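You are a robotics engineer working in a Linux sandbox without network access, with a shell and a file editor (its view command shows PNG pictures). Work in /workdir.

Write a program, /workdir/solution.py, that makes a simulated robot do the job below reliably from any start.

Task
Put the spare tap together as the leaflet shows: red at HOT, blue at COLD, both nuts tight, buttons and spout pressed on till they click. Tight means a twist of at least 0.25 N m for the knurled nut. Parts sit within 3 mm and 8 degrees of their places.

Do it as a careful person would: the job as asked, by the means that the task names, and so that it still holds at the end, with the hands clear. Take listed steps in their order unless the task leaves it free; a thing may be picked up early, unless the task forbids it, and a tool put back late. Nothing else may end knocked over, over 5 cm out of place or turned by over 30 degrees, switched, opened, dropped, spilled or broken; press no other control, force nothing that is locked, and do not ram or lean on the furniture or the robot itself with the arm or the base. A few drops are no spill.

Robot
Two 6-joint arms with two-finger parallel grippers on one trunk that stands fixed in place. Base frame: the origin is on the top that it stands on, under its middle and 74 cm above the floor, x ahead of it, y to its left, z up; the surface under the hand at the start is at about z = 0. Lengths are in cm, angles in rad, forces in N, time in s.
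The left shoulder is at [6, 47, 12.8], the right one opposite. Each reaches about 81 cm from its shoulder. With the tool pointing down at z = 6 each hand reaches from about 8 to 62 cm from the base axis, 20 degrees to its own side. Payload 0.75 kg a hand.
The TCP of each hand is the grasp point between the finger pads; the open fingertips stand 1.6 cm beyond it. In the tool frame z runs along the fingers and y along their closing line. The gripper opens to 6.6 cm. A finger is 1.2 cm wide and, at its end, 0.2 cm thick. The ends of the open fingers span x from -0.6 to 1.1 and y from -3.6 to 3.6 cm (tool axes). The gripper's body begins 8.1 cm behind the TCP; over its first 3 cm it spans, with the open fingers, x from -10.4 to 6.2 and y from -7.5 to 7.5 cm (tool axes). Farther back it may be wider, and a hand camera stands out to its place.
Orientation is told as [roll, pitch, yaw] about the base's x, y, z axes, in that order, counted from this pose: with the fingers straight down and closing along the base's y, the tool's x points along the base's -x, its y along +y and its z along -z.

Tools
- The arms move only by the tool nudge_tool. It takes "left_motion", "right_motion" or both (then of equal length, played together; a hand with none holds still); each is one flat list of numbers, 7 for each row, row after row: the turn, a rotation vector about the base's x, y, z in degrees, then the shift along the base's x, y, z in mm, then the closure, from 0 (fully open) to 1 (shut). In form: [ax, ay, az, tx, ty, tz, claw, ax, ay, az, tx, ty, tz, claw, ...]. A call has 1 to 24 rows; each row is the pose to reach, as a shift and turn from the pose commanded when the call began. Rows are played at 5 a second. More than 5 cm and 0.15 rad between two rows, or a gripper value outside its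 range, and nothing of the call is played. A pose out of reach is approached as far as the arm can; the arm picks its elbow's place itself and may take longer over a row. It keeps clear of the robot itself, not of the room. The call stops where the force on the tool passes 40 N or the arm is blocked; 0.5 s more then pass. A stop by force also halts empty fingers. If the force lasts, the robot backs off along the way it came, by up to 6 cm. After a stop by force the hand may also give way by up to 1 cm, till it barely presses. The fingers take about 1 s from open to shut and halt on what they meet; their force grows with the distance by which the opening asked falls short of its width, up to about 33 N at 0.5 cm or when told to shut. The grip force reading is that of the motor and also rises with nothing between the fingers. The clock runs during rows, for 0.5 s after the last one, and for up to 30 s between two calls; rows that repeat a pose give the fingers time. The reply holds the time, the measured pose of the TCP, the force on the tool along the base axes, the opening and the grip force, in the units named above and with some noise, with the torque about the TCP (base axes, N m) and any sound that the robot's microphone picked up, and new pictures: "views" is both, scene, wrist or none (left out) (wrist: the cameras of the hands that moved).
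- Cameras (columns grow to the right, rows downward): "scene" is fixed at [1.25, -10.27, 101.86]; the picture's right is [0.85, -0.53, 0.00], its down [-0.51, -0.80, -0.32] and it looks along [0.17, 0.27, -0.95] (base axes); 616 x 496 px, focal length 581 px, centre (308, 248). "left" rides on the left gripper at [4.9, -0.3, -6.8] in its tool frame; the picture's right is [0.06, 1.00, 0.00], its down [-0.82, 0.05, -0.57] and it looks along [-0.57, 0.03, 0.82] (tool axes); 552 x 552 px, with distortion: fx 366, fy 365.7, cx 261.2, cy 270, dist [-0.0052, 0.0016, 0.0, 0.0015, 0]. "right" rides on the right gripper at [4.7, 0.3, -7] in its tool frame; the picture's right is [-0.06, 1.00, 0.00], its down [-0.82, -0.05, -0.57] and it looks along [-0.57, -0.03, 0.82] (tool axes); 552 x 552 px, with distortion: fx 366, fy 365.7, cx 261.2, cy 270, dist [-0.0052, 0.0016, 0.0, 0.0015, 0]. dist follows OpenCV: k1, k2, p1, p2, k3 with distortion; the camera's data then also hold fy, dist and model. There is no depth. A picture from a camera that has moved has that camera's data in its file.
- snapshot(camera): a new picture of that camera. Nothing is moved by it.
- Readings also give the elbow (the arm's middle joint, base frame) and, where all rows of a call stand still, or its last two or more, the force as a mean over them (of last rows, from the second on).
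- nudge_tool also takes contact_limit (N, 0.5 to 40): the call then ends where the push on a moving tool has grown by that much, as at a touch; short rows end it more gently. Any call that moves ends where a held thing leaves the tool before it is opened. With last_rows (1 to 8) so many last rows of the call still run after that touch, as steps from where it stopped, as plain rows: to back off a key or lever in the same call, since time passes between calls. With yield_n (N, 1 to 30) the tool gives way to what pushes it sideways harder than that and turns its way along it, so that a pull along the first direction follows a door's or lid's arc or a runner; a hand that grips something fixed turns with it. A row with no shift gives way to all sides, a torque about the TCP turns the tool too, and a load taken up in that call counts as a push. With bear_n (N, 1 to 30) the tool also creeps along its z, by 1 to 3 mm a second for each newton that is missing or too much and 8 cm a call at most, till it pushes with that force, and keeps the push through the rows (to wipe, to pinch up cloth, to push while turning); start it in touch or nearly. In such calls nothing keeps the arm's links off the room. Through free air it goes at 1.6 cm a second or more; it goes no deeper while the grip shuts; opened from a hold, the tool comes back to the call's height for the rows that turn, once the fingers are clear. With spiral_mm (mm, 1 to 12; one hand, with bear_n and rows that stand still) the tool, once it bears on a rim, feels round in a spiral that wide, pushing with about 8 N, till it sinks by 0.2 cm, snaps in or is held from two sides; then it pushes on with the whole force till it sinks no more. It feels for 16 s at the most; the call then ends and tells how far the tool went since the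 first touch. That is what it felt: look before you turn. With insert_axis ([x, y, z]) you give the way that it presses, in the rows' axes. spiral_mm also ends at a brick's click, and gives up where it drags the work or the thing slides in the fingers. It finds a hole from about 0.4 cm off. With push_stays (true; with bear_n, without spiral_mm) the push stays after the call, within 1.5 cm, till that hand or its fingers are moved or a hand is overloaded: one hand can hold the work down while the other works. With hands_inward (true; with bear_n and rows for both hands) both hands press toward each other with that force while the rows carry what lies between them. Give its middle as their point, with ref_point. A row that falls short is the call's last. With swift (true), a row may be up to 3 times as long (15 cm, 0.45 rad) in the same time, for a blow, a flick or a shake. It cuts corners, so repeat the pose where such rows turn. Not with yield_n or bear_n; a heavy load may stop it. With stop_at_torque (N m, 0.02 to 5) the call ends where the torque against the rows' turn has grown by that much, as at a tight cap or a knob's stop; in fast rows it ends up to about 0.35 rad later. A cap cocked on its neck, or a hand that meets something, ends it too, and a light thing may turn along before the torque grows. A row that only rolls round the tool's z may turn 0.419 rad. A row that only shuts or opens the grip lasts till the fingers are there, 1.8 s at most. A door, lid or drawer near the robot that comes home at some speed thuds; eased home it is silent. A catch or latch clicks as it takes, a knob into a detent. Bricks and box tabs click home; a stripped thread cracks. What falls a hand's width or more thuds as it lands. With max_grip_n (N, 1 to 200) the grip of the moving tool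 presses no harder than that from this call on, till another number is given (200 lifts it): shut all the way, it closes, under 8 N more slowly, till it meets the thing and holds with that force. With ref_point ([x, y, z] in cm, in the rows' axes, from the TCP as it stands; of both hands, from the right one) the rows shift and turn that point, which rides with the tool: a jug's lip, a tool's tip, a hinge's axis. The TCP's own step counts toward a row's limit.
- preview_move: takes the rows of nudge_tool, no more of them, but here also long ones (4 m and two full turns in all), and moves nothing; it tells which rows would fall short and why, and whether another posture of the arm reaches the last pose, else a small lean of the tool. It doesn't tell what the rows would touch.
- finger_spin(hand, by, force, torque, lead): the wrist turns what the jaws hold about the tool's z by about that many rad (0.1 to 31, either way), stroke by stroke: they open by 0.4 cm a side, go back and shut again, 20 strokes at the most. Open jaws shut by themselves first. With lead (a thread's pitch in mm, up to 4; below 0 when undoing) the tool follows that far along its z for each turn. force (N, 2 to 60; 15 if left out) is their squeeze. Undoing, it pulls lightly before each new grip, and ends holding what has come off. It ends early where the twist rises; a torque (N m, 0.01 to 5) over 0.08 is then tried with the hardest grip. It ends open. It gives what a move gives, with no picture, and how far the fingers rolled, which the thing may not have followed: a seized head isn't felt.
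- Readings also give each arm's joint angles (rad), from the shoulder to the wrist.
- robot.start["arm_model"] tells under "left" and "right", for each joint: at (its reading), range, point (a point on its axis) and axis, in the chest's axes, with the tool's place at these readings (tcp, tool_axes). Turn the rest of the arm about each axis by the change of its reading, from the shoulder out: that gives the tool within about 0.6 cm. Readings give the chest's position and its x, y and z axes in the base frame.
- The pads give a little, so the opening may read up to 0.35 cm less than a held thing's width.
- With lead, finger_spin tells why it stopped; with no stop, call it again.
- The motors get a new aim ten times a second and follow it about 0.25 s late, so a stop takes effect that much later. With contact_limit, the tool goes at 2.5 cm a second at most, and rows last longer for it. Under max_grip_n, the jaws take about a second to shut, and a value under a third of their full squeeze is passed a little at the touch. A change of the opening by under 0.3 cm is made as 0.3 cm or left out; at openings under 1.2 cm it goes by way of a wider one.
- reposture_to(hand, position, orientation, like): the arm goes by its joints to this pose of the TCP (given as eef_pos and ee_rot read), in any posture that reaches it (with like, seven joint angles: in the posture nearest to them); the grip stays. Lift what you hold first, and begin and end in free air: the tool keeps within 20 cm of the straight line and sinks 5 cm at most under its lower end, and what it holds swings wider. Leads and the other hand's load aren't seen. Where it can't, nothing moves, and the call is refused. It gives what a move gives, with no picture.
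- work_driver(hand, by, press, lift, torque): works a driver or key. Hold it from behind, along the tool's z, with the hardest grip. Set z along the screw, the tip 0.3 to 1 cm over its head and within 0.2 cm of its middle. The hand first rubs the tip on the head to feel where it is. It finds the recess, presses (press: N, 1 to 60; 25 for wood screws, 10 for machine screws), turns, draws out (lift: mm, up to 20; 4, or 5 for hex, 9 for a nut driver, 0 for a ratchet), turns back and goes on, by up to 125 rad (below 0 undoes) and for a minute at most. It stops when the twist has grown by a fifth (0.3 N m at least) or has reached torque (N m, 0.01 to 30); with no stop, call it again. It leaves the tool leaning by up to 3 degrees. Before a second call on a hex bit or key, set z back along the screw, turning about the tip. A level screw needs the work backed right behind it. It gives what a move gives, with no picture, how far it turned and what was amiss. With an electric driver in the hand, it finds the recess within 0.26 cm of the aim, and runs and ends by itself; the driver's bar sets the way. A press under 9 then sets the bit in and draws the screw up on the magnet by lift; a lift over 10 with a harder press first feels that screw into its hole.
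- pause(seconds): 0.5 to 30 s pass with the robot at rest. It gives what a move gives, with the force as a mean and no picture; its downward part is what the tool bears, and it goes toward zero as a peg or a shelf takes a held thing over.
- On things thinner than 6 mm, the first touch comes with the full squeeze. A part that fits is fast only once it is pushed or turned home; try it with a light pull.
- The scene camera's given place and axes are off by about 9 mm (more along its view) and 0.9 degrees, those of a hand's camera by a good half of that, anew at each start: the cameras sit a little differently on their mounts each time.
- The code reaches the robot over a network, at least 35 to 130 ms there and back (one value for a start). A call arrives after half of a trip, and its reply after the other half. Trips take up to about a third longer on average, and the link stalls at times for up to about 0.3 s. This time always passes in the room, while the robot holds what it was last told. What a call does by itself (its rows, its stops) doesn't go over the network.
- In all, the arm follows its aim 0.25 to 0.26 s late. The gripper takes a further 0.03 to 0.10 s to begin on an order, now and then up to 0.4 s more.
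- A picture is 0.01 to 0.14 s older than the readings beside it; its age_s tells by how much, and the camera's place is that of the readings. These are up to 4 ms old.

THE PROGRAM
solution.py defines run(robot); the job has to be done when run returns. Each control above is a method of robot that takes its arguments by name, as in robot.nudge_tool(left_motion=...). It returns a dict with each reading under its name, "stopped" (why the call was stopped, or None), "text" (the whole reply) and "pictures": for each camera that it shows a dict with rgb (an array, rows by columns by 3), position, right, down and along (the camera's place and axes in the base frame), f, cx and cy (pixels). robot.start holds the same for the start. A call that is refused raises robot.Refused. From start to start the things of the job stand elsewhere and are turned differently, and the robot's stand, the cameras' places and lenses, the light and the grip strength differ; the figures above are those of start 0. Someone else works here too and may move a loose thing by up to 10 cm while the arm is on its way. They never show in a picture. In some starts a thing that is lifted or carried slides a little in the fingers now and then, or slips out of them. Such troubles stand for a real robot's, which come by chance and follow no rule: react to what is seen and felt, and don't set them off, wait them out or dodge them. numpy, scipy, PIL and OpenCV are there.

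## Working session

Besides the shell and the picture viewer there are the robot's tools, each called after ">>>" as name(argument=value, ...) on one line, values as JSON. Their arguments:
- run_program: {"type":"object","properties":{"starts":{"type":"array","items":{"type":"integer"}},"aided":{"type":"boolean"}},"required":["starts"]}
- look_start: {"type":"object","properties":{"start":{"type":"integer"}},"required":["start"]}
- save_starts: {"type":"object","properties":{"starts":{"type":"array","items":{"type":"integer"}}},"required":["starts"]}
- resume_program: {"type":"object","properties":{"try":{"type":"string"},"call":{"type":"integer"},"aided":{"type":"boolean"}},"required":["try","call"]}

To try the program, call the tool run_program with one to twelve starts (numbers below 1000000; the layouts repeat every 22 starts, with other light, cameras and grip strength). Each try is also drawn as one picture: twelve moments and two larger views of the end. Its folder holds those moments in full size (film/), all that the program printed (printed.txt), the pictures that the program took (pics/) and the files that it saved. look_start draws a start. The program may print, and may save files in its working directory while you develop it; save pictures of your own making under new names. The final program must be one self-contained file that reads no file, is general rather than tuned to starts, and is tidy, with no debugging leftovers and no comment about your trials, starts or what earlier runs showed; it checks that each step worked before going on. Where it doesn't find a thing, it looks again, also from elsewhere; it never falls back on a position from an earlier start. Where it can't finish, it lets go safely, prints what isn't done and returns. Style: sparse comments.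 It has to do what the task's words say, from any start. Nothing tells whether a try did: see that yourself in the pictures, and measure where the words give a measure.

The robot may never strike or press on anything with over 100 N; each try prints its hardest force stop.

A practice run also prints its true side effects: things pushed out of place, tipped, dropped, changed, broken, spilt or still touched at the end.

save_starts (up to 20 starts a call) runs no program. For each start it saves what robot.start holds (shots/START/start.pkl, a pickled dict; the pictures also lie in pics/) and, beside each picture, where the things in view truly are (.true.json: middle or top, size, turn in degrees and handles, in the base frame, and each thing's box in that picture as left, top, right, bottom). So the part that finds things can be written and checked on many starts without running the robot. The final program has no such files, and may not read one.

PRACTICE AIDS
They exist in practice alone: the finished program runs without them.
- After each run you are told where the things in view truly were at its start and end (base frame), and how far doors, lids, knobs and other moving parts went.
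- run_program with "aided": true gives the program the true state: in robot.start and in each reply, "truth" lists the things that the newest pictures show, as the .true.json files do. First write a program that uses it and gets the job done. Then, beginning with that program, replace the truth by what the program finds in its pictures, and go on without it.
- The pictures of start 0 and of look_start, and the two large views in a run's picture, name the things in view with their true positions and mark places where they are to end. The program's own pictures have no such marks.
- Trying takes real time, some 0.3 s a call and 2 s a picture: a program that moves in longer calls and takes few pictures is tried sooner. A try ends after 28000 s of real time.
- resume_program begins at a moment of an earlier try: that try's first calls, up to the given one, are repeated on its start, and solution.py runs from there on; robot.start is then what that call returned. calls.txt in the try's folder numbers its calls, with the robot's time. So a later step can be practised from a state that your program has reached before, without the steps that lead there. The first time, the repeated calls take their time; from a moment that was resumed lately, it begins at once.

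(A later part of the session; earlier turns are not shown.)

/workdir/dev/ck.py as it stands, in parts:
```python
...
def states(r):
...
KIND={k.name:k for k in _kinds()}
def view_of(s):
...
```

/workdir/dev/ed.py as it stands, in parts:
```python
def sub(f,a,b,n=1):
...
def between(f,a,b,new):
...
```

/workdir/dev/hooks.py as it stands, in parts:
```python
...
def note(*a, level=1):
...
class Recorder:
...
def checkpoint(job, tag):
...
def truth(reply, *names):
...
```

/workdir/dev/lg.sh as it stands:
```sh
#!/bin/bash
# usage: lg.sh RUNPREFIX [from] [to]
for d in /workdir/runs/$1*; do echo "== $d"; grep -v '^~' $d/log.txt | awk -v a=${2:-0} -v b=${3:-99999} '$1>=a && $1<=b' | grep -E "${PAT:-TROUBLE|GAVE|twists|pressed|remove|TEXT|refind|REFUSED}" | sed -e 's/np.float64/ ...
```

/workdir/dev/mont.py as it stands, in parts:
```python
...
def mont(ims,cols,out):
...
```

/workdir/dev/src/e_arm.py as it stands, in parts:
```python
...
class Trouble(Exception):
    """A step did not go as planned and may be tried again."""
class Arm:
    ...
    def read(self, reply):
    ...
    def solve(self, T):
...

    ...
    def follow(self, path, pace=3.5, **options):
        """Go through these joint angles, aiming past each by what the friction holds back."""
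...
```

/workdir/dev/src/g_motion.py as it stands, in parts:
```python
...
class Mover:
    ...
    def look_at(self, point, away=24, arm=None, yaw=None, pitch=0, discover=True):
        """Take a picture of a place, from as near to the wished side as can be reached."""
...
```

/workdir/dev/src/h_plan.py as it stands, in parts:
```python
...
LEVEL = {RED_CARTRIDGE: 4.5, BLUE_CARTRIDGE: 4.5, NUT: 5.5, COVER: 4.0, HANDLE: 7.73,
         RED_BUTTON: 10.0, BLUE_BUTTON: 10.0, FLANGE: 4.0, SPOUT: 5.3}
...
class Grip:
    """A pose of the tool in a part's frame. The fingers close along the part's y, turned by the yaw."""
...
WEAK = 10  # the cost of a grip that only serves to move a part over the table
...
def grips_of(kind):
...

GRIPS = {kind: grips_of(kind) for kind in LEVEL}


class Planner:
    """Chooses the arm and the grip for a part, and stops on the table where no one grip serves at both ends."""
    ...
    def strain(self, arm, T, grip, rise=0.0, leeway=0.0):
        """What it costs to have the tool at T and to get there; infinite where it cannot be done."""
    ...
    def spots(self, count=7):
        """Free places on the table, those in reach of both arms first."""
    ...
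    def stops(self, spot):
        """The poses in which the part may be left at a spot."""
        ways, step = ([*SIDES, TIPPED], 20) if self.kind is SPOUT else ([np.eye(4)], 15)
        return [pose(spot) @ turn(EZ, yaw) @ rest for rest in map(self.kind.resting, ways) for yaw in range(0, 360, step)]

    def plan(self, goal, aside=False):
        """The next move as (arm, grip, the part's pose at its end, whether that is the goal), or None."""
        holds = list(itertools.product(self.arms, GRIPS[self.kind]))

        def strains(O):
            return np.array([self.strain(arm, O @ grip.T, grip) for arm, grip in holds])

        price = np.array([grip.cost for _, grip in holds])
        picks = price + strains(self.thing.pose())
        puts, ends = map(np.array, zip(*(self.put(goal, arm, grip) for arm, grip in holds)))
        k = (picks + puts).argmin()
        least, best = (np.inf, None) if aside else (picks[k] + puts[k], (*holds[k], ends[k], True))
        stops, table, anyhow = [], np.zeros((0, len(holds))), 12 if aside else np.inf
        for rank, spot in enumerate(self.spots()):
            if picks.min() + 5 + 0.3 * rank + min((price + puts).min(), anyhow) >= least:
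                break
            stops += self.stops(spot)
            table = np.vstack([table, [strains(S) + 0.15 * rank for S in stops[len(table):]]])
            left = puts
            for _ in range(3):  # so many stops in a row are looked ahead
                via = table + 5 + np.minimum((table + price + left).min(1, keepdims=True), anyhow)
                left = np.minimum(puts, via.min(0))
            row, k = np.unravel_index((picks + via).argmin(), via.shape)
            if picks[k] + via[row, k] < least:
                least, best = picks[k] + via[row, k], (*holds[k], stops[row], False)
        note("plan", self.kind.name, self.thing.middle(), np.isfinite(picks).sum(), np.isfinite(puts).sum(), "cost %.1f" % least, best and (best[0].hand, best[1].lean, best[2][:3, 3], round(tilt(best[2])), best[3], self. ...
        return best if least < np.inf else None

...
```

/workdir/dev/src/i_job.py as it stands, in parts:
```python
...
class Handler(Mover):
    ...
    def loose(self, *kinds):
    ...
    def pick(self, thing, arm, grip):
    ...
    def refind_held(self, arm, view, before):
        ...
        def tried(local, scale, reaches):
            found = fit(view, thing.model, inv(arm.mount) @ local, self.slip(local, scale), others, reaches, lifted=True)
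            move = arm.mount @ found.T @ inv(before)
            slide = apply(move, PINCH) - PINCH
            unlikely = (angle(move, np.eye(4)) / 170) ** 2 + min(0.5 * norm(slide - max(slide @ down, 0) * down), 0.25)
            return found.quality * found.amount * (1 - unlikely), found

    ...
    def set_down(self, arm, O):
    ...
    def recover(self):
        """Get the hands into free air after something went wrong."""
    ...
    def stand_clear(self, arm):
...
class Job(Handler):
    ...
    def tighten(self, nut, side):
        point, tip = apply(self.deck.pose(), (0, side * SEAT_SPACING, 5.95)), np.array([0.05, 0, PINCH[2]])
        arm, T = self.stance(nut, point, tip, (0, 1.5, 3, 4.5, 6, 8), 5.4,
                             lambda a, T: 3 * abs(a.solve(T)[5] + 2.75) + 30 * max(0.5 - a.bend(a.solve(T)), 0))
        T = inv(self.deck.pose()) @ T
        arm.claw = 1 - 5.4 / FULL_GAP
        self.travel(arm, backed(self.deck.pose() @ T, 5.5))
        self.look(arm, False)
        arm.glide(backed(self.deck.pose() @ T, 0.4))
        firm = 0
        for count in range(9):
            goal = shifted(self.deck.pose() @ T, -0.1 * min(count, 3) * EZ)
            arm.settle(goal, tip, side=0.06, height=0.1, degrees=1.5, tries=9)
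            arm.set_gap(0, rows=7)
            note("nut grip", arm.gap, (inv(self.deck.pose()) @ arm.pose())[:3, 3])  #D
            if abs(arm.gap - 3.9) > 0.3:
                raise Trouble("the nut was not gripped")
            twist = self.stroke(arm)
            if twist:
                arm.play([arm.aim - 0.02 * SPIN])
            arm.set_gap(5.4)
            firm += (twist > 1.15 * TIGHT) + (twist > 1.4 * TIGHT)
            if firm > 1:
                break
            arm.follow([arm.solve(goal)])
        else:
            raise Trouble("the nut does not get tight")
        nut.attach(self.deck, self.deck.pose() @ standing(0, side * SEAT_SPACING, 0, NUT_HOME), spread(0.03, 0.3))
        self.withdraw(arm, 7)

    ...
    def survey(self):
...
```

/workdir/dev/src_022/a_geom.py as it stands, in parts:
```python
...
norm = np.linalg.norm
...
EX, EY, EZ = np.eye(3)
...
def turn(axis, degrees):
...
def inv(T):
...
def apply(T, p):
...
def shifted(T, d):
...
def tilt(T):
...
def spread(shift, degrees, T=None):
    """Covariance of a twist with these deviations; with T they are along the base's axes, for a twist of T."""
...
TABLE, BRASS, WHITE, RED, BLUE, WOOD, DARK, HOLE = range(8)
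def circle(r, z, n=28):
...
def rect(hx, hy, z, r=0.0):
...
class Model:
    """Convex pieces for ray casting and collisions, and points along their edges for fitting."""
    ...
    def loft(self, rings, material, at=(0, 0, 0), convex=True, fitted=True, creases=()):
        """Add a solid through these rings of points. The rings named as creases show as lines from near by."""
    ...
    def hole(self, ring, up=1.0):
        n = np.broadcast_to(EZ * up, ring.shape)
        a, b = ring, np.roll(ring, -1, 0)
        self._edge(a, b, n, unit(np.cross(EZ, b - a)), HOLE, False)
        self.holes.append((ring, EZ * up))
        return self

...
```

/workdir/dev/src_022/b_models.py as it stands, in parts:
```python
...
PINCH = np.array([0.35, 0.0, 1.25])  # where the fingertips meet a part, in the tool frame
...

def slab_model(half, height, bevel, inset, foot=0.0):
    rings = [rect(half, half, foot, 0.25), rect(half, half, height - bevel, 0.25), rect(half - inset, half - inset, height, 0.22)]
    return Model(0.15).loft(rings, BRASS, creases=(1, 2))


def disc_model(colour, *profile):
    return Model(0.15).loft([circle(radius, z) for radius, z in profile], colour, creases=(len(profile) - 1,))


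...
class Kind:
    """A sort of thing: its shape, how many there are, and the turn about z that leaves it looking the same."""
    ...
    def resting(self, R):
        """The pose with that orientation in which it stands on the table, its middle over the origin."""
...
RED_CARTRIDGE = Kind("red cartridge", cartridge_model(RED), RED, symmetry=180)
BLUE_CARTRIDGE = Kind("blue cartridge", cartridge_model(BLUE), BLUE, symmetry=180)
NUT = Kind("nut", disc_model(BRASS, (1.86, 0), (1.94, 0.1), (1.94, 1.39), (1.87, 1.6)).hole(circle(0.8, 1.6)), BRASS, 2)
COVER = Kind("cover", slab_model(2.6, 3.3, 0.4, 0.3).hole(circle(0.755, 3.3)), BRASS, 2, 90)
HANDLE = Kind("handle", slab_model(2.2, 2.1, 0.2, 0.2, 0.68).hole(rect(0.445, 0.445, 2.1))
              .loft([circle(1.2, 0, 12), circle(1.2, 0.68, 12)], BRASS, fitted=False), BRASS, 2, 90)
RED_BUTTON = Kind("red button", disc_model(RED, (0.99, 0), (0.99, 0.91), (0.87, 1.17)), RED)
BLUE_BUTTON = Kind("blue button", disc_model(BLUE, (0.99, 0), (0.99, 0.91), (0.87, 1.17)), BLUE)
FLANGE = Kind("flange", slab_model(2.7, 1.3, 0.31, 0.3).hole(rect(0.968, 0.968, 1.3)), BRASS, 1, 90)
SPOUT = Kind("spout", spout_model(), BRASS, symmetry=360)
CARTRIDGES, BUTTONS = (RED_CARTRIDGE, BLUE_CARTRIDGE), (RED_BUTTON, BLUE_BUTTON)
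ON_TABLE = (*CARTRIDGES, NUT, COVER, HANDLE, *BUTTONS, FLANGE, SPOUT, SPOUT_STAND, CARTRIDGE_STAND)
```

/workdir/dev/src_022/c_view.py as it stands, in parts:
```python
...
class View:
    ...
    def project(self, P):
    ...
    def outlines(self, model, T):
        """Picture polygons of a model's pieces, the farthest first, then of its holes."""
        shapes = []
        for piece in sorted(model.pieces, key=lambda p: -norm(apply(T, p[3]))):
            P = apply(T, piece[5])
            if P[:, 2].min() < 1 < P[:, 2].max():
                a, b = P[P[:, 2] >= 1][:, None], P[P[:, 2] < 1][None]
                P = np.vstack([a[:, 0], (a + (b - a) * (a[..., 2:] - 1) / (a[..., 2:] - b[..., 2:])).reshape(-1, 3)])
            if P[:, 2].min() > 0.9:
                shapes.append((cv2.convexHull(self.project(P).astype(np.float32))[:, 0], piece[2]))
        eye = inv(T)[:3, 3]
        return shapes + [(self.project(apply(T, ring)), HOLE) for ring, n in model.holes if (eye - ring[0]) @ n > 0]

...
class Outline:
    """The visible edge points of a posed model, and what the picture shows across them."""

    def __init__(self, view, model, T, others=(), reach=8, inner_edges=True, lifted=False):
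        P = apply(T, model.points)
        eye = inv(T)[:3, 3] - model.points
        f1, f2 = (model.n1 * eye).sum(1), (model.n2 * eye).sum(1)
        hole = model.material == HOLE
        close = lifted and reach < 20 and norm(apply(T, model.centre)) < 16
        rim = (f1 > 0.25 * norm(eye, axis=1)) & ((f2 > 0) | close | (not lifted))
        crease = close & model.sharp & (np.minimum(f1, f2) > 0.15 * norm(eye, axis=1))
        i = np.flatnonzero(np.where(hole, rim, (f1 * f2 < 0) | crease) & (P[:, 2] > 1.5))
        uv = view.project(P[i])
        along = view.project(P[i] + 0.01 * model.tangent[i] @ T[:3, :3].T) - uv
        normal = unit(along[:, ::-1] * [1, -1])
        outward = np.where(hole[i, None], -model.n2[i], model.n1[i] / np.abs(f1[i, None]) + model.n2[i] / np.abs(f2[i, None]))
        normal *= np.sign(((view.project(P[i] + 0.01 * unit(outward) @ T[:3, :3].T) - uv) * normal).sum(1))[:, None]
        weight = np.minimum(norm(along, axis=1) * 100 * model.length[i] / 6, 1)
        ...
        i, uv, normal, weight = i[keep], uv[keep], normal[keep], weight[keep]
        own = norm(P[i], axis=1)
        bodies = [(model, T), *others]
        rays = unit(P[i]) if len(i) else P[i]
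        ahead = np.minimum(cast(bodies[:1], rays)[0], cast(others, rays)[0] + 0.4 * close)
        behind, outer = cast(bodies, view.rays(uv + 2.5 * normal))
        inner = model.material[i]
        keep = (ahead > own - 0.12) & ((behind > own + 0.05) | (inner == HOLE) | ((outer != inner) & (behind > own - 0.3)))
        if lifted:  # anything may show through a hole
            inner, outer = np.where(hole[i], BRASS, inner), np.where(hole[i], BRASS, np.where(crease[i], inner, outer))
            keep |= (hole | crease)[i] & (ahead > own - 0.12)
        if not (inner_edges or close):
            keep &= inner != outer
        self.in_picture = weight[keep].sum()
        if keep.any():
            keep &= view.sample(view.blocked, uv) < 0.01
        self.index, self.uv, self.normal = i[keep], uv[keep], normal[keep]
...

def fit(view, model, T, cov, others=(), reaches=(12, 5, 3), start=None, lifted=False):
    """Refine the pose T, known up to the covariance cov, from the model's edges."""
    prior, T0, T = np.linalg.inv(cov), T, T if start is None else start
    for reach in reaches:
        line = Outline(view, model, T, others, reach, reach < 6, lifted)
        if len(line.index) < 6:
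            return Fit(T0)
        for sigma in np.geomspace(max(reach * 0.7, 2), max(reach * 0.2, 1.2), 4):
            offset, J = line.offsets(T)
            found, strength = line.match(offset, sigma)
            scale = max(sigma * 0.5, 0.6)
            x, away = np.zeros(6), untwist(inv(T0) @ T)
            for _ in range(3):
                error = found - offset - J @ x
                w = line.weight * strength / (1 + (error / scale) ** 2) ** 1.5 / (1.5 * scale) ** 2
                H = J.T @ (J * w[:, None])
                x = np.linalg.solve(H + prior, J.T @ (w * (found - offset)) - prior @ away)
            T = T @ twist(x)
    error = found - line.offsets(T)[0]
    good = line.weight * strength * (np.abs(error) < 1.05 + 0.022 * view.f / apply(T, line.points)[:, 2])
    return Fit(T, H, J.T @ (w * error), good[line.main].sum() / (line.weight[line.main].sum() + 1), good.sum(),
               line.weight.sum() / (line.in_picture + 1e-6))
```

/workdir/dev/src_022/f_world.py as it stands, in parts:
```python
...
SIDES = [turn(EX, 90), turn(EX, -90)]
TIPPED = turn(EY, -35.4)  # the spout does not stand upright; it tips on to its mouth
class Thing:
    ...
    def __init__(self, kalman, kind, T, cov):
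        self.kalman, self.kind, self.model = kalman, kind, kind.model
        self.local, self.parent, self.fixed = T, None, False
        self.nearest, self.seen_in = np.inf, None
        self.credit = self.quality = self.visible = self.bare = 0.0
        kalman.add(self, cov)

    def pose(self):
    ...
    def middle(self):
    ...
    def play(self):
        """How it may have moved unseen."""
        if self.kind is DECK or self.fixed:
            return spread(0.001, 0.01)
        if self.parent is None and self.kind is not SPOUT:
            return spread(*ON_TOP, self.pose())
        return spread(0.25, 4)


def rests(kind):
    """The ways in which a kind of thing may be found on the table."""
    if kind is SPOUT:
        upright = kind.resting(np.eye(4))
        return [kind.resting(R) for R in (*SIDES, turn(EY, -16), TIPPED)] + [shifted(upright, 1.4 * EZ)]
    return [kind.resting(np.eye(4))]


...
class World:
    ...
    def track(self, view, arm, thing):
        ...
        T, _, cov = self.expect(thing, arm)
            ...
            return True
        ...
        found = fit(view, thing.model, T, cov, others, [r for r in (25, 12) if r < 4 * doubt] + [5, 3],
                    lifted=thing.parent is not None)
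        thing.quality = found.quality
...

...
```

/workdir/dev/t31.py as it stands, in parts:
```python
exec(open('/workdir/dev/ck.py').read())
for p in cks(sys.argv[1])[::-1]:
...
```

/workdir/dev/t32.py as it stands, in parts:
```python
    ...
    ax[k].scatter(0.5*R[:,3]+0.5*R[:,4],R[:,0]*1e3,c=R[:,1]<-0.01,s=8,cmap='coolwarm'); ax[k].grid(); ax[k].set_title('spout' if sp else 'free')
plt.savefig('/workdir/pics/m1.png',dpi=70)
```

```bash
cd /workdir; cat dev/build.py; python - <<'E'
exec(open('/workdir/dev/ed.py').read())
sub('i_job.py','''            arm.follow([arm.solve(goal)])
''','''            arm.follow([arm.solve(shifted(goal, 0.5 * EZ))])
''')
sub('h_plan.py','''GRIPS = {kind: grips_of(kind) for kind in LEVEL}
''','''def righting_grips(kind):
    """Grips from all round a part, to turn it over in two steps or to stand it up in one."""
    if kind is SPOUT:
        return []
    usual, top = GRIPS[kind][0], kind.model.corners[:, 2].max()
    height, width, yaws = (2.55, 1.3, 15) if kind in CARTRIDGES else (apply(usual.T, PINCH)[2], usual.width, kind.symmetry or 30)
    leans = [way * lean for lean in (34, 42, 50, 57, 90, 123, 130, 138, 146, 180) for way in (1, -1)]
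    return [Grip((0, 0, max(height, 0.8) if abs(lean) < 100 else min(height, top - 0.8)), width, yaw, lean, WEAK)
            for yaw in range(0, 360, yaws) for lean in leans if abs(lean) < 100 or kind not in CARTRIDGES]


GRIPS = {kind: grips_of(kind) for kind in LEVEL}
''')
sub('h_plan.py','''        ways, step = ([*SIDES, TIPPED], 20) if self.kind is SPOUT else ([np.eye(4)], 15)
        return [pose(spot) @ turn(EZ, yaw) @ rest for rest in map(self.kind.resting, ways) for yaw in range(0, 360, step)]
''','''        ways, step = ([*SIDES, TIPPED], 20) if self.kind is SPOUT else ([np.eye(4)], 15)
        if self.kind is not SPOUT and tilt(self.thing.pose()) > 20 and self.thing.askew:
            ways, step = ways + on_side(self.kind), 30
        return [pose(spot) @ turn(EZ, yaw) @ rest for rest in map(self.kind.resting, ways) for yaw in range(0, 360, step)]
''')
sub('h_plan.py','''        holds = list(itertools.product(self.arms, GRIPS[self.kind]))
''','''        holds = list(itertools.product(self.arms, GRIPS[self.kind] + righting_grips(self.kind) * self.thing.askew))
''')
sub('f_world.py','''def rests(kind):''','''def on_side(kind):
    if kind in CARTRIDGES:
        return [turn(EX, 98)]
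    return [turn(EX, 90) @ turn(EZ, roll) for roll in range(0, 360, 90)]


def rests(kind):''')
sub('f_world.py','''        self.local, self.parent, self.fixed = T, None, False
''','''        self.local, self.parent, self.fixed, self.askew = T, None, False, False
''')
sub('f_world.py','''        if self.parent is None and self.kind is not SPOUT:
''','''        if self.parent is None and self.kind is not SPOUT and not self.askew:
''')
E
cat > dev/x_flip.py <<'E'
def run(robot):
    robot = Recorder(robot); job = Job(robot); job.survey()
    for kind in (NUT, COVER, HANDLE, RED_BUTTON, FLANGE, RED_CARTRIDGE):
      try:
        thing = min(job.loose(kind), key=lambda t: norm(t.middle() - (22, 0, 0)))
        for ways in ([on_side(kind)] + [[turn(EX, 180)]] * (kind not in CARTRIDGES)):
            for attempt in range(3):
                thing.askew = True
                pl = Planner(job, thing); O = thing.pose(); best = (np.inf,)
                picks = sorted(((pl.strain(a, O @ g.T, g), i, a, g) for i, (a, g) in enumerate(itertools.product(job.arms, righting_grips(kind)))), key=lambda p: p[:2])
                for ws in (ways, on_side(kind) if tilt(O) > 45 else [np.eye(4)]):
                    stops = [pose(s) @ turn(EZ, y) @ kind.resting(R) for s in pl.spots(3) for R in ws for y in range(0, 360, 30)]
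                    for c, i, a, g in picks:
                        if c >= best[0]: break
                        for S in stops:
                            cc = c + pl.strain(a, S @ g.T, g)
                            if cc < best[0]: best = (cc, a, g, S)
                    if best[0] < np.inf: break
                note("FLIP", kind.name, best[0], best[1:] and (best[1].hand, best[2].lean, best[3][:3, 3], tilt(best[3])))
                if best[0] == np.inf: raise Trouble("no flip")
                job.pick(thing, *best[1:3]); thing = best[1].held; job.set_down(best[1], best[3])
                if ws is ways: break
            for yaw in (-60, 0, 60):
                a = best[1]; r = thing.middle() - a.chain.shoulder
                job.look_at(thing.middle(), 19, a, np.degrees(np.arctan2(r[1], r[0])) + yaw, 10, False)
                note("SHOT", kind.name, thing.middle(), tilt(thing.pose()), "q %.2f" % thing.quality, truth(a.reply, kind.name))
            checkpoint(job, 0)
      except Trouble as t:
        note("TROUBLE", t); job.recover()
        for a in job.arms:
            if a.held: job.stand_clear(a)
E
python dev/build.py dev/x_flip.py
```

```text
import glob,sys,re
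final='final' in sys.argv; extra=[a for a in sys.argv[1:] if a.endswith('.py')]
out=''
for f in sorted(glob.glob('/workdir/dev/src/*.py')):
    out+=open(f).read()
    if f.endswith('a_geom.py') and not final: out+=open('/workdir/dev/hooks.py').read()
for e in extra: out+='\n\n'+open(e).read()
if final: out=''.join(l for l in out.splitlines(True) if not l.rstrip().endswith('#D'))
compile(out,'solution.py','exec'); open('/workdir/solution.py','w').write(out); print(len(out.splitlines()),'lines')
2228 lines
```

>>> run_program(starts=[8], aided=true)

```text
start 8: the program ran to its end; ended at 948 s after 613 calls; force stops 0; side effects: none; picture: runs/027_start8/film.png
truly, at the start (base frame, cm): red cartridge middle [45.1, 10.6, 3.2], turned -73.0 degrees; valve cover middle [13.4, -4.2, 1.7], turned -146.0 degrees; square handle middle [12.1, 17.6, 1.1], turned -137.0 degrees; blue cartridge middle [41.2, -0.4, 3.2], turned 17.0 degrees; valve cover middle [36.7, 22.4, 1.7], turned 89.0 degrees; square handle middle [29.6, 24.2, 1.1], turned -171.0 degrees; spout flange middle [21.6, -15.9, 0.7], turned -11.0 degrees; knurled nut middle [15.2, -27.0, 0.8], turned 35.0 degrees; red button middle [18.6, 7.9, 0.6], turned -139.0 degrees; knurled nut middle [24.1, -28.6, 0.8], turned -147.0 degrees; blue button middle [28.7, 9.3, 0.6], turned 144.0 degrees; tap spout middle [38.7, -41.0, 3.1], turned -168.0 degrees; cartridge stand middle [21.5, -3.0, 0.7], turned -90.0 degrees; spout stand middle [46.0, -42.5, 1.7], turned -103.0 degrees; leaflet middle [58.5, -3.4, 13.3], turned -91.0 degrees
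truly, at the end (base frame, cm):
```

```bash
cd /workdir; W=230 PAT="FLIP|SHOT|TROUBLE|TEXT|held" dev/lg.sh 027_start8 | sed -e 's/array//' | cut -c1-210
```

```text
== /workdir/runs/027_start8
 33 FLIP nut 1.5828792466261767 ('right', 34, ([8.31, 9.4 , 1.94]), (89.99999999998434))
 46 held True [ 0.02 -0.15 -0.34 0.47 2.2 0.19] 3.92 q 0.94
 59 SHOT nut [8.95 9.2 1.95] 89.89054610031029 q 0.73 [('knurled nut', [8.8, 9.6, 2.0], 61.0, 89), ('knurled nut', [24.1, -28.6, 0.8], -147.0, 0)]
 61 SHOT nut [8.95 9.2 1.95] 89.80890351361252 q 0.77 [('knurled nut', [8.8, 9.6, 2.0], 61.0, 89), ('knurled nut', [24.1, -28.6, 0.8], -147.0, 0)]
 63 SHOT nut [8.95 9.21 1.95] 89.74825050445538 q 0.77 [('knurled nut', [8.8, 9.6, 2.0], 61.0, 89), ('knurled nut', [24.1, -28.6, 0.8], -147.0, 0)]
 63 FLIP nut 0.22948364172782995 ('left', -57, ([8.2 , 9. , 1.94]), (89.99999999998434))
 80 held True [ 1.19 0.08 1.32 0.13 3.9 -0.19] 3.94 q 0.87
 89 FLIP nut 0.20819378406572697 ('left', -57, ([8.2 , 9. , 1.94]), (89.99999999998434))
 100 held True [ 1.03 0.06 0.79 0.15 3.47 -0.24] 3.94 q 0.85
 109 FLIP nut 0.20932416375705848 ('left', -57, ([8.2 , 9. , 1.94]), (89.99999999998434))
 122 held True [ 0.74 0.01 0.47 0.07 3.6 -0.16] 3.94 q 0.88
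 135 SHOT nut [9.27 8.61 1.94] 90.02296949918099 q 0.80 [('knurled nut', [9.4, 8.8, 2.0], 91.0, 90), ('knurled nut', [24.1, -28.6, 0.8], -147.0, 0)]
 137 SHOT nut [9.28 8.6 1.95] 90.06748760433375 q 0.83 [('knurled nut', [9.4, 8.8, 2.0], 91.0, 90), ('knurled nut', [24.1, -28.6, 0.8], -147.0, 0)]
 139 SHOT nut [9.29 8.59 1.96] 90.01319638487486 q 0.87 [('knurled nut', [9.4, 8.8, 2.0], 91.0, 90), ('knurled nut', [24.1, -28.6, 0.8], -147.0, 0)]
 139 FLIP cover 0.5630004404496636 ('left', 34, ([12.07, 0.68, 2.6 ]), (89.99999999998434))
 157 held True [ 0.72 0. -0.66 -0.04 -0.33 -0.02] 5.14 q 0.96
 168 SHOT cover [13.44 1.54 2.6 ] 89.90838779089096 q 0.63 [('valve cover', [13.5, 1.7, 2.6], -150.0, 90), ('valve cover', [36.7, 22.4, 1.7], 89.0, 0)]
 170 SHOT cover [13.44 1.54 2.6 ] 89.857454005763 q 0.62 [('valve cover', [13.5, 1.7, 2.6], -150.0, 90), ('valve cover', [36.7, 22.4, 1.7], 89.0, 0)]
 172 SHOT cover [13.45 1.53 2.6 ] 89.96141599600836 q 0.87 [('valve cover', [13.5, 1.7, 2.6], -150.0, 90), ('valve cover', [36.7, 22.4, 1.7], 89.0, 0)]
 172 FLIP cover 0.22485742110599036 ('right', -90, ([12.07, 0.68, 2.6 ]), (89.99999999998434))
 184 held True [ 0.05 -0.01 -1.43 0.18 0.17 0.12] 5.14 q 0.81
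 193 FLIP cover 0.22174910870947132 ('right', -90, ([12.07, 0.68, 2.6 ]), (89.99999999998434))
 204 held True [ 0.34 -0.02 -0.83 -0.02 0.13 -0.14] 5.14 q 0.81
 212 FLIP cover 0.22492587364390515 ('right', -90, ([12.07, 0.68, 2.6 ]), (89.99999999998434))
 224 held True [-0.57 -0. -2.19 0.39 0.4 0.05] 5.14 q 0.83
 236 SHOT cover [13.57 1.44 2.6 ] 89.87565911908334 q 0.90 [('valve cover', [13.6, 1.6, 2.6], -150.0, 90), ('valve cover', [36.7, 22.4, 1.7], 89.0, 0)]
 238 SHOT cover [13.58 1.44 2.6 ] 89.88937710870063 q 0.88 [('valve cover', [13.6, 1.6, 2.6], -150.0, 90), ('valve cover', [36.7, 22.4, 1.7], 89.0, 0)]
 240 SHOT cover [13.58 1.44 2.59] 89.90015246154893 q 0.81 [('valve cover', [13.6, 1.6, 2.6], -150.0, 90), ('valve cover', [36.7, 22.4, 1.7], 89.0, 0)]
 240 FLIP handle 0.9198949502648233 ('left', 34, ([17.55, 16.5 , 2.2 ]), (89.99999999998434))
 253 held True [-0.04 0.01 -0.6 -0.2 -0.05 0.05] 4.33 q 0.93
 266 SHOT handle [16.56 16.54 2.2 ] 90.00165781417985 q 0.41 [('square handle', [16.6, 16.7, 2.2], -90.0, 90), ('square handle', [29.6, 24.2, 1.1], -171.0, 0)]
 268 SHOT handle [16.59 16.54 2.2 ] 90.05368467305534 q 0.58 [('square handle', [16.6, 16.7, 2.2], -90.0, 90), ('square handle', [29.6, 24.2, 1.1], -171.0, 0)]
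 270 SHOT handle [16.59 16.55 2.2 ] 90.05372737144641 q 0.81 [('square handle', [16.6, 16.7, 2.2], -90.0, 90), ('square handle', [29.6, 24.2, 1.1], -171.0, 0)]
 270 FLIP handle 1.0124778440311124 ('left', -146, ([16.5, 16.5, 2.1]), (179.99990857044892))
 289 held True [ 1.36 -0.02 0.48 0.2 0.19 -0.32] 4.33 q 0.99
 302 SHOT handle [16.42 16.48 1.05] 179.97222899800917 q 0.79 []
 304 SHOT handle [16.43 16.47 1.05] 179.95473809457368 q 0.98 []
 306 SHOT handle [16.43 16.47 1.05] 179.99305272343594 q 0.91 []
 306 FLIP red button 0.4925674946693222 ('right', -34, ([13.5, -7.5, 0. ]), (0.0))
 323 held True [ 0.73 -0.06 0.57 0.05 0.1 -0.04] 1.88 q 0.97
 333 FLIP red button 0.5075706152596087 ('right', -34, ([13.5, -7.5, 0. ]), (0.0))
 344 held True [-0.44 -0.04 -0.01 0. -0.26 -0. ] 1.9 q 0.97
 354 FLIP red button 0.5096336438840983 ('right', -34, ([13.5, -7.5, 0. ]), (0.0))
 368 held True [-0.11 -0.05 0.02 -0.01 0.17 0.01] 1.9 q 0.97
 381 SHOT red button [13.51 -7.39 0.59] 0.01907031197932955 q 0.88 []
 383 SHOT red button [13.52 -7.39 0.59] 0.02406107256922476 q 0.92 []
 385 SHOT red button [13.53 -7.38 0.59] 0.03141884937056625 q 0.92 []
 385 FLIP red button 0.5089025057139773 ('right', -34, ([13.5, -7.5, 0. ]), (0.0))
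 399 held True [-0.09 -0.05 -0.19 0.02 0.35 -0.01] 1.88 q 0.97
 409 FLIP red button 0.5092831020221011 ('right', -34, ([13.5, -7.5, 0. ]), (0.0))
 426 held True [-0.39 -0.07 -0.53 0.14 0.82 -0.1 ] 1.88 q 0.97
 436 FLIP red button 0.5092782957613362 ('right', -34, ([13.5, -7.5, 0. ]), (0.0))
 453 held True [-0.78 -0.04 0.03 0.02 0.47 -0.01] 1.9 q 0.97
 467 SHOT red button [13.51 -7.4 0.58] 0.008820532564265605 q 0.82 []
 469 SHOT red button [13.51 -7.4 0.59] 0.016766440466296034 q 0.92 []
 471 SHOT red button [13.52 -7.4 0.59] 0.021411213598668766 q 0.92 []
 471 FLIP flange 0.561330635636578 ('right', 34, ([ 8.44, -14.68, 2.7 ]), (89.99999999998434))
 487 held True [ 0.29 -0.04 -0.88 -0.19 -0.82 0.06] 5.36 q 0.94
 498 SHOT flange [ 8.96 -14.92 2.7 ] 90.08988789453262 q 0.84 []
 500 SHOT flange [ 8.94 -14.93 2.7 ] 89.81270658638984 q 0.89 []
 502 SHOT flange [ 8.95 -14.93 2.7 ] 89.6739110280321 q 0.69 []
 502 FLIP flange 0.22346533701839882 ('right', -50, ([ 8.35, -15. , 2.7 ]), (89.99999999998434))
 514 held True [ 4.43 -1.42 -2.23 -0.26 8.26 0.02] 5.36 q 0.88
 525 FLIP flange 0.6211719062511903 ('right', -146, ([ 22.5, -16.5, 1.3]), (179.99990857044892))
 527 TROUBLE the flange is not where it was
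 527 FLIP red cartridge 0.3500265993257077 ('left', 34, ([19.5, 7.5, 0. ]), (0.0))
 548 held True [ 0.17 0.12 -0.89 -0.14 0.89 -0.05] 1.16 q 0.82
 557 FLIP red cartridge 0.21194914573717025 ('left', 34, ([19.5, 7.5, 0. ]), (0.0))
 576 held True [-0.53 -0.04 -1.63 0.17 -0.9 -0.17] 1.16 q 0.83
 585 FLIP red cartridge 0.21175518706906982 ('left', 34, ([19.5, 7.5, 0. ]), (0.0))
 597 held True [-0.11 -0.06 -0.5 0. -0.22 -0.07] 1.16 q 0.78
 609 SHOT red cartridge [19.47 7.45 3.13] 0.07168266973224939 q 0.75 []
 611 SHOT red cartridge [19.49 7.45 3.13] 0.04926332851940414 q 0.89 []
 613 SHOT red cartridge [19.5 7.45 3.13] 0.048512821635678785 q 0.86 []
```

```bash
cd /workdir; cat dev/mont.py; python - <<'E'
exec(open('/workdir/dev/ck.py').read())
S=states('027_start8'); ims=[]
for c in (59,61,63,135,137,139,168,170,172,236,238,240,266,268,270,302,304,306,498,500,502,522,525,527):
    if c not in S: continue
    s=S[c]; im=cv2.imread(s['pic']); v=view_of(s)
    nm={59:'nut',135:'nut',168:'cover',236:'cover',266:'handle',302:'handle',498:'flange',522:'flange'}; n=nm[max(k for k in nm if k<=c)]
    T=min((T for k,T,_,_ in s['things'] if k==n),key=lambda T:norm(T[:3,3]),default=None)
    u,w=(v.project(apply(T,KIND[n].model.centre)) if T is not None else np.array([276,276])).clip(90,462).astype(int)
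    im=(255*(im[w-90:w+90,u-90:u+90]/255.)**.7).astype('uint8')[::-1,::-1]; im=cv2.resize(im,None,fx=1.4,fy=1.4); cv2.putText(im,str(c),(4,18),0,.6,(0,255,255),2); ims.append(im)
while len(ims)%6: ims.append(ims[0]*0)
cv2.imwrite('/workdir/pics/m1.png',np.vstack([np.hstack(ims[k:k+6]) for k in range(0,len(ims),6)]))
E
```

```text
import cv2,numpy as np,glob,sys
def mont(ims,cols,out):
    h=max(i.shape[0] for i in ims); w=max(i.shape[1] for i in ims)
    ims=[cv2.copyMakeBorder(i,0,h-i.shape[0],0,w-i.shape[1],cv2.BORDER_CONSTANT) for i in ims]
    while len(ims)%cols: ims.append(np.zeros_like(ims[0]))
    cv2.imwrite(out,np.vstack([np.hstack(ims[i:i+cols]) for i in range(0,len(ims),cols)]))
```

View /workdir/pics/m1.png

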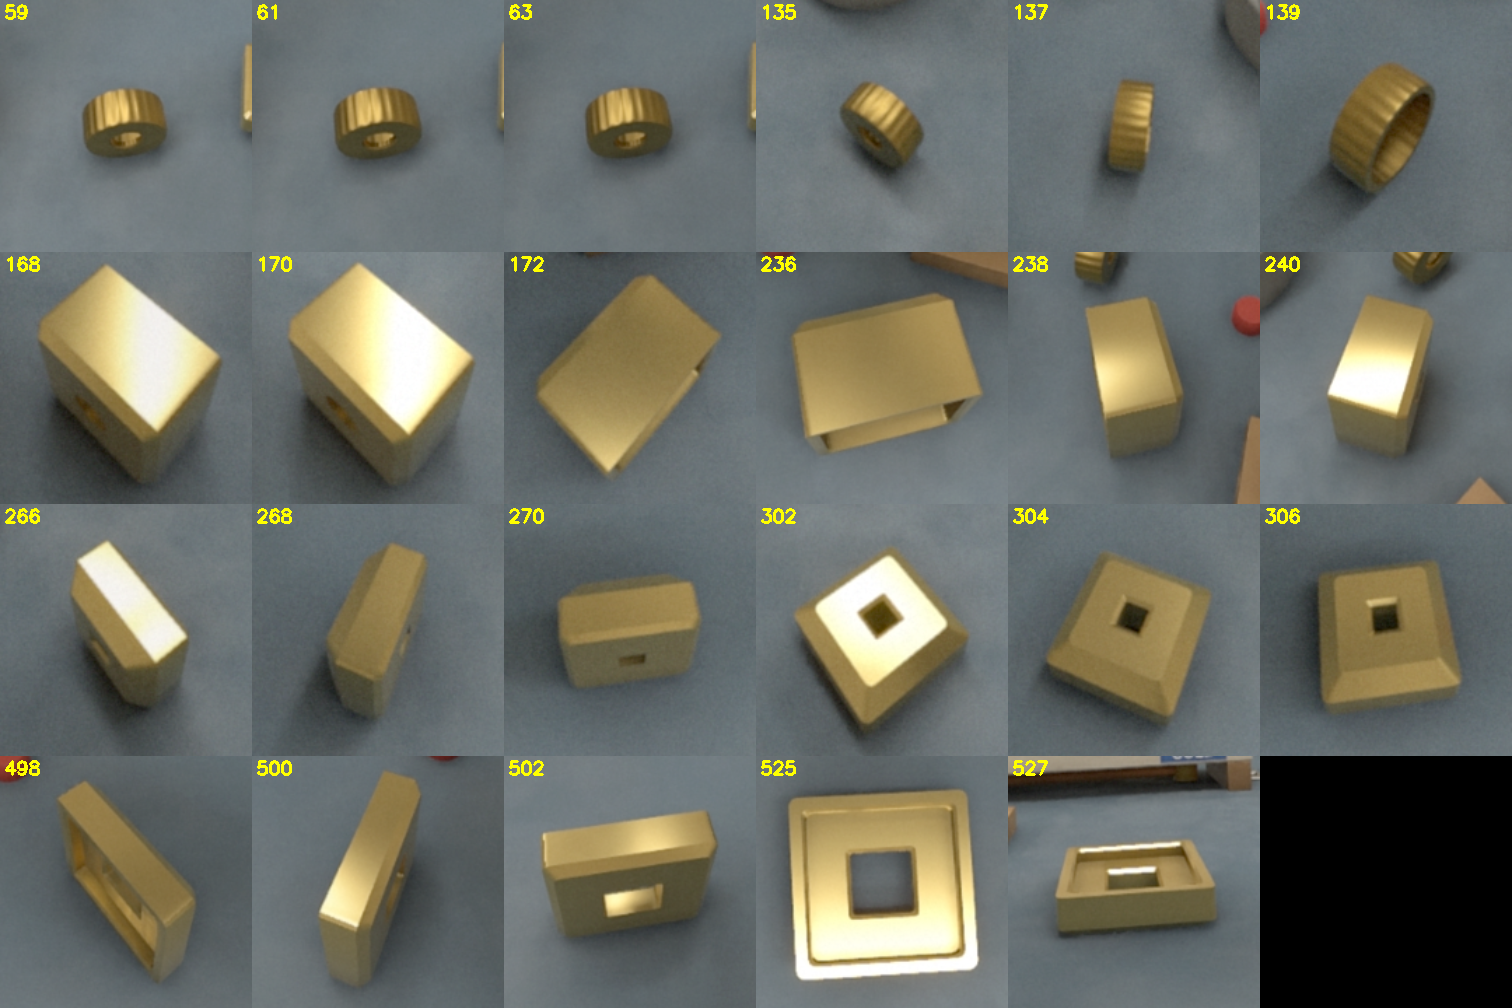

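```bash
cd /workdir; python - <<'E'
exec(open('/workdir/dev/ed.py').read())
# models
sub('a_geom.py','''        self.holes.append((ring, EZ * up))
''','''        self.holes += [ring] * (up > 0)
''')
sub('c_view.py','''for ring, n in model.holes if (eye - ring[0]) @ n > 0]''','''for ring in model.holes if eye[2] > ring[0, 2]]''')
between('b_models.py','def slab_model','def disc_model','''def slab_model(half, height, bevel, inset, taper=()):
    rings = [rect(half - by, half - by, z, 0.25) for by, z in taper or [(0, 0)]]
    rings += [rect(half, half, height - bevel, 0.25), rect(half - inset, half - inset, height, 0.22)]
    return Model(0.15).loft(rings, BRASS, creases=range(len(rings)))


''')
between('b_models.py','NUT = Kind','SPOUT = Kind','''NUT = Kind("nut", disc_model(BRASS, (1.86, 0), (1.94, 0.1), (1.94, 1.39), (1.87, 1.6))
           .hole(circle(0.8, 1.6)).hole(circle(1.65, 0), -1), BRASS, 2)
COVER = Kind("cover", slab_model(2.6, 3.3, 0.4, 0.3).hole(circle(0.755, 3.3)).hole(rect(2.3, 2.3, 0), -1), BRASS, 2, 90)
HANDLE = Kind("handle", slab_model(2.2, 2.1, 0.2, 0.2, [(0.6, 0), (0, 0.68)])
              .hole(rect(0.445, 0.445, 2.1)).hole(rect(0.445, 0.445, 0), -1), BRASS, 2, 90)
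RED_BUTTON = Kind("red button", disc_model(RED, (0.99, 0), (0.99, 0.91), (0.87, 1.17)), RED)
BLUE_BUTTON = Kind("blue button", disc_model(BLUE, (0.99, 0), (0.99, 0.91), (0.87, 1.17)), BLUE)
FLANGE = Kind("flange", slab_model(2.7, 1.3, 0.31, 0.3).hole(rect(0.968, 0.968, 1.3))
              .hole(rect(2.3, 2.3, 0), -1).hole(rect(0.968, 0.968, 0.55), -1), BRASS, 1, 90)
''')
sub('c_view.py','''inner_edges=True, lifted=False):''','''inner_edges=True, detail=0):''')
sub('c_view.py','''        close = lifted and reach < 20 and norm(apply(T, model.centre)) < 16
        rim = (f1 > 0.25 * norm(eye, axis=1)) & ((f2 > 0) | close | (not lifted))''','''        close = reach < 20 and norm(apply(T, model.centre)) < detail
        rim = (f1 > 0.25 * norm(eye, axis=1)) & ((f2 > 0) | close | (not detail))''')
sub('c_view.py','''        if lifted:  # anything''','''        if detail:  # anything''')
sub('c_view.py','''start=None, lifted=False):
    """Refine the pose T, known up to the covariance cov, from the model's edges."""''','''start=None, detail=0):
    """Refine the pose T, known up to the covariance cov, from the model's edges; its creases count when nearer than detail."""''')
sub('c_view.py','''reach < 6, lifted)''','''reach < 6, detail)''')
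sub('f_world.py','''lifted=thing.parent is not None)''','''detail=16 * (thing.parent is not None or thing.askew))''')
sub('i_job.py','''lifted=True)''','''detail=16)''')
E
python dev/build.py; cat > dev/t33.py <<'E'
exec(open('/workdir/dev/ck.py').read())
S=states('027_start8'); ims=[]
for c,n,R in ((139,'nut',0),(236,'cover',0),(302,'handle',0),(304,'handle',0),(306,'handle',0),(498,'flange',0),(525,'flange',1),(268,'handle',0)):
    s=S[c]; v=view_of(s); k=KIND[n]
    T=min((T for kk,T,_,_ in s['things'] if kk==n),key=lambda T:norm(T[:3,3]))
    if R:
        C=s['camera']; O=C@T; best=None
        for dx in np.arange(-4,4.1,1):
          for dy in np.arange(-4,4.1,1):
            f=fit(v,k.model,inv(C)@pose((O[0,3]+dx,O[1,3]+dy,1.3))@turn(EZ,np.degrees(np.arctan2(O[1,2],O[0,2])))@turn(EX,180),spread([1,1,.1],[1,1,10]),(),(18,12,5,3))
            if best is None or f.amount>best.amount: best=f
        T=best.T
    f=fit(v,k.model,T,spread(.2,2),(),(5,3),detail=30); print(c,n,'%.2f %.0f'%(f.quality,f.amount)); T=f.T
    u,w=v.project(apply(T,k.model.centre)).clip(90,462).astype(int)
    im=(255*(cv2.imread(s['pic'])[w-90:w+90,u-90:u+90]/255.)**.7).astype('uint8'); im=cv2.resize(im,None,fx=2.2,fy=2.2)
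    for p in Outline(v,k.model,T,(),3,True,30).uv: cv2.circle(im,tuple(int(round(x)) for x in (p-[u-90,w-90]+.5)*2.2-.5),1,(0,0,255),-1)
    ims.append(im[::-1,::-1].copy())
mont(ims,4,'/workdir/pics/m1.png')
E
python dev/t33.py
```

```text
2198 lines
139 nut 0.85 60
236 cover 0.92 82
302 handle 0.86 118
304 handle 0.97 131
306 handle 0.93 127
498 flange 0.78 101
525 flange 0.97 153
268 handle 0.80 73
```

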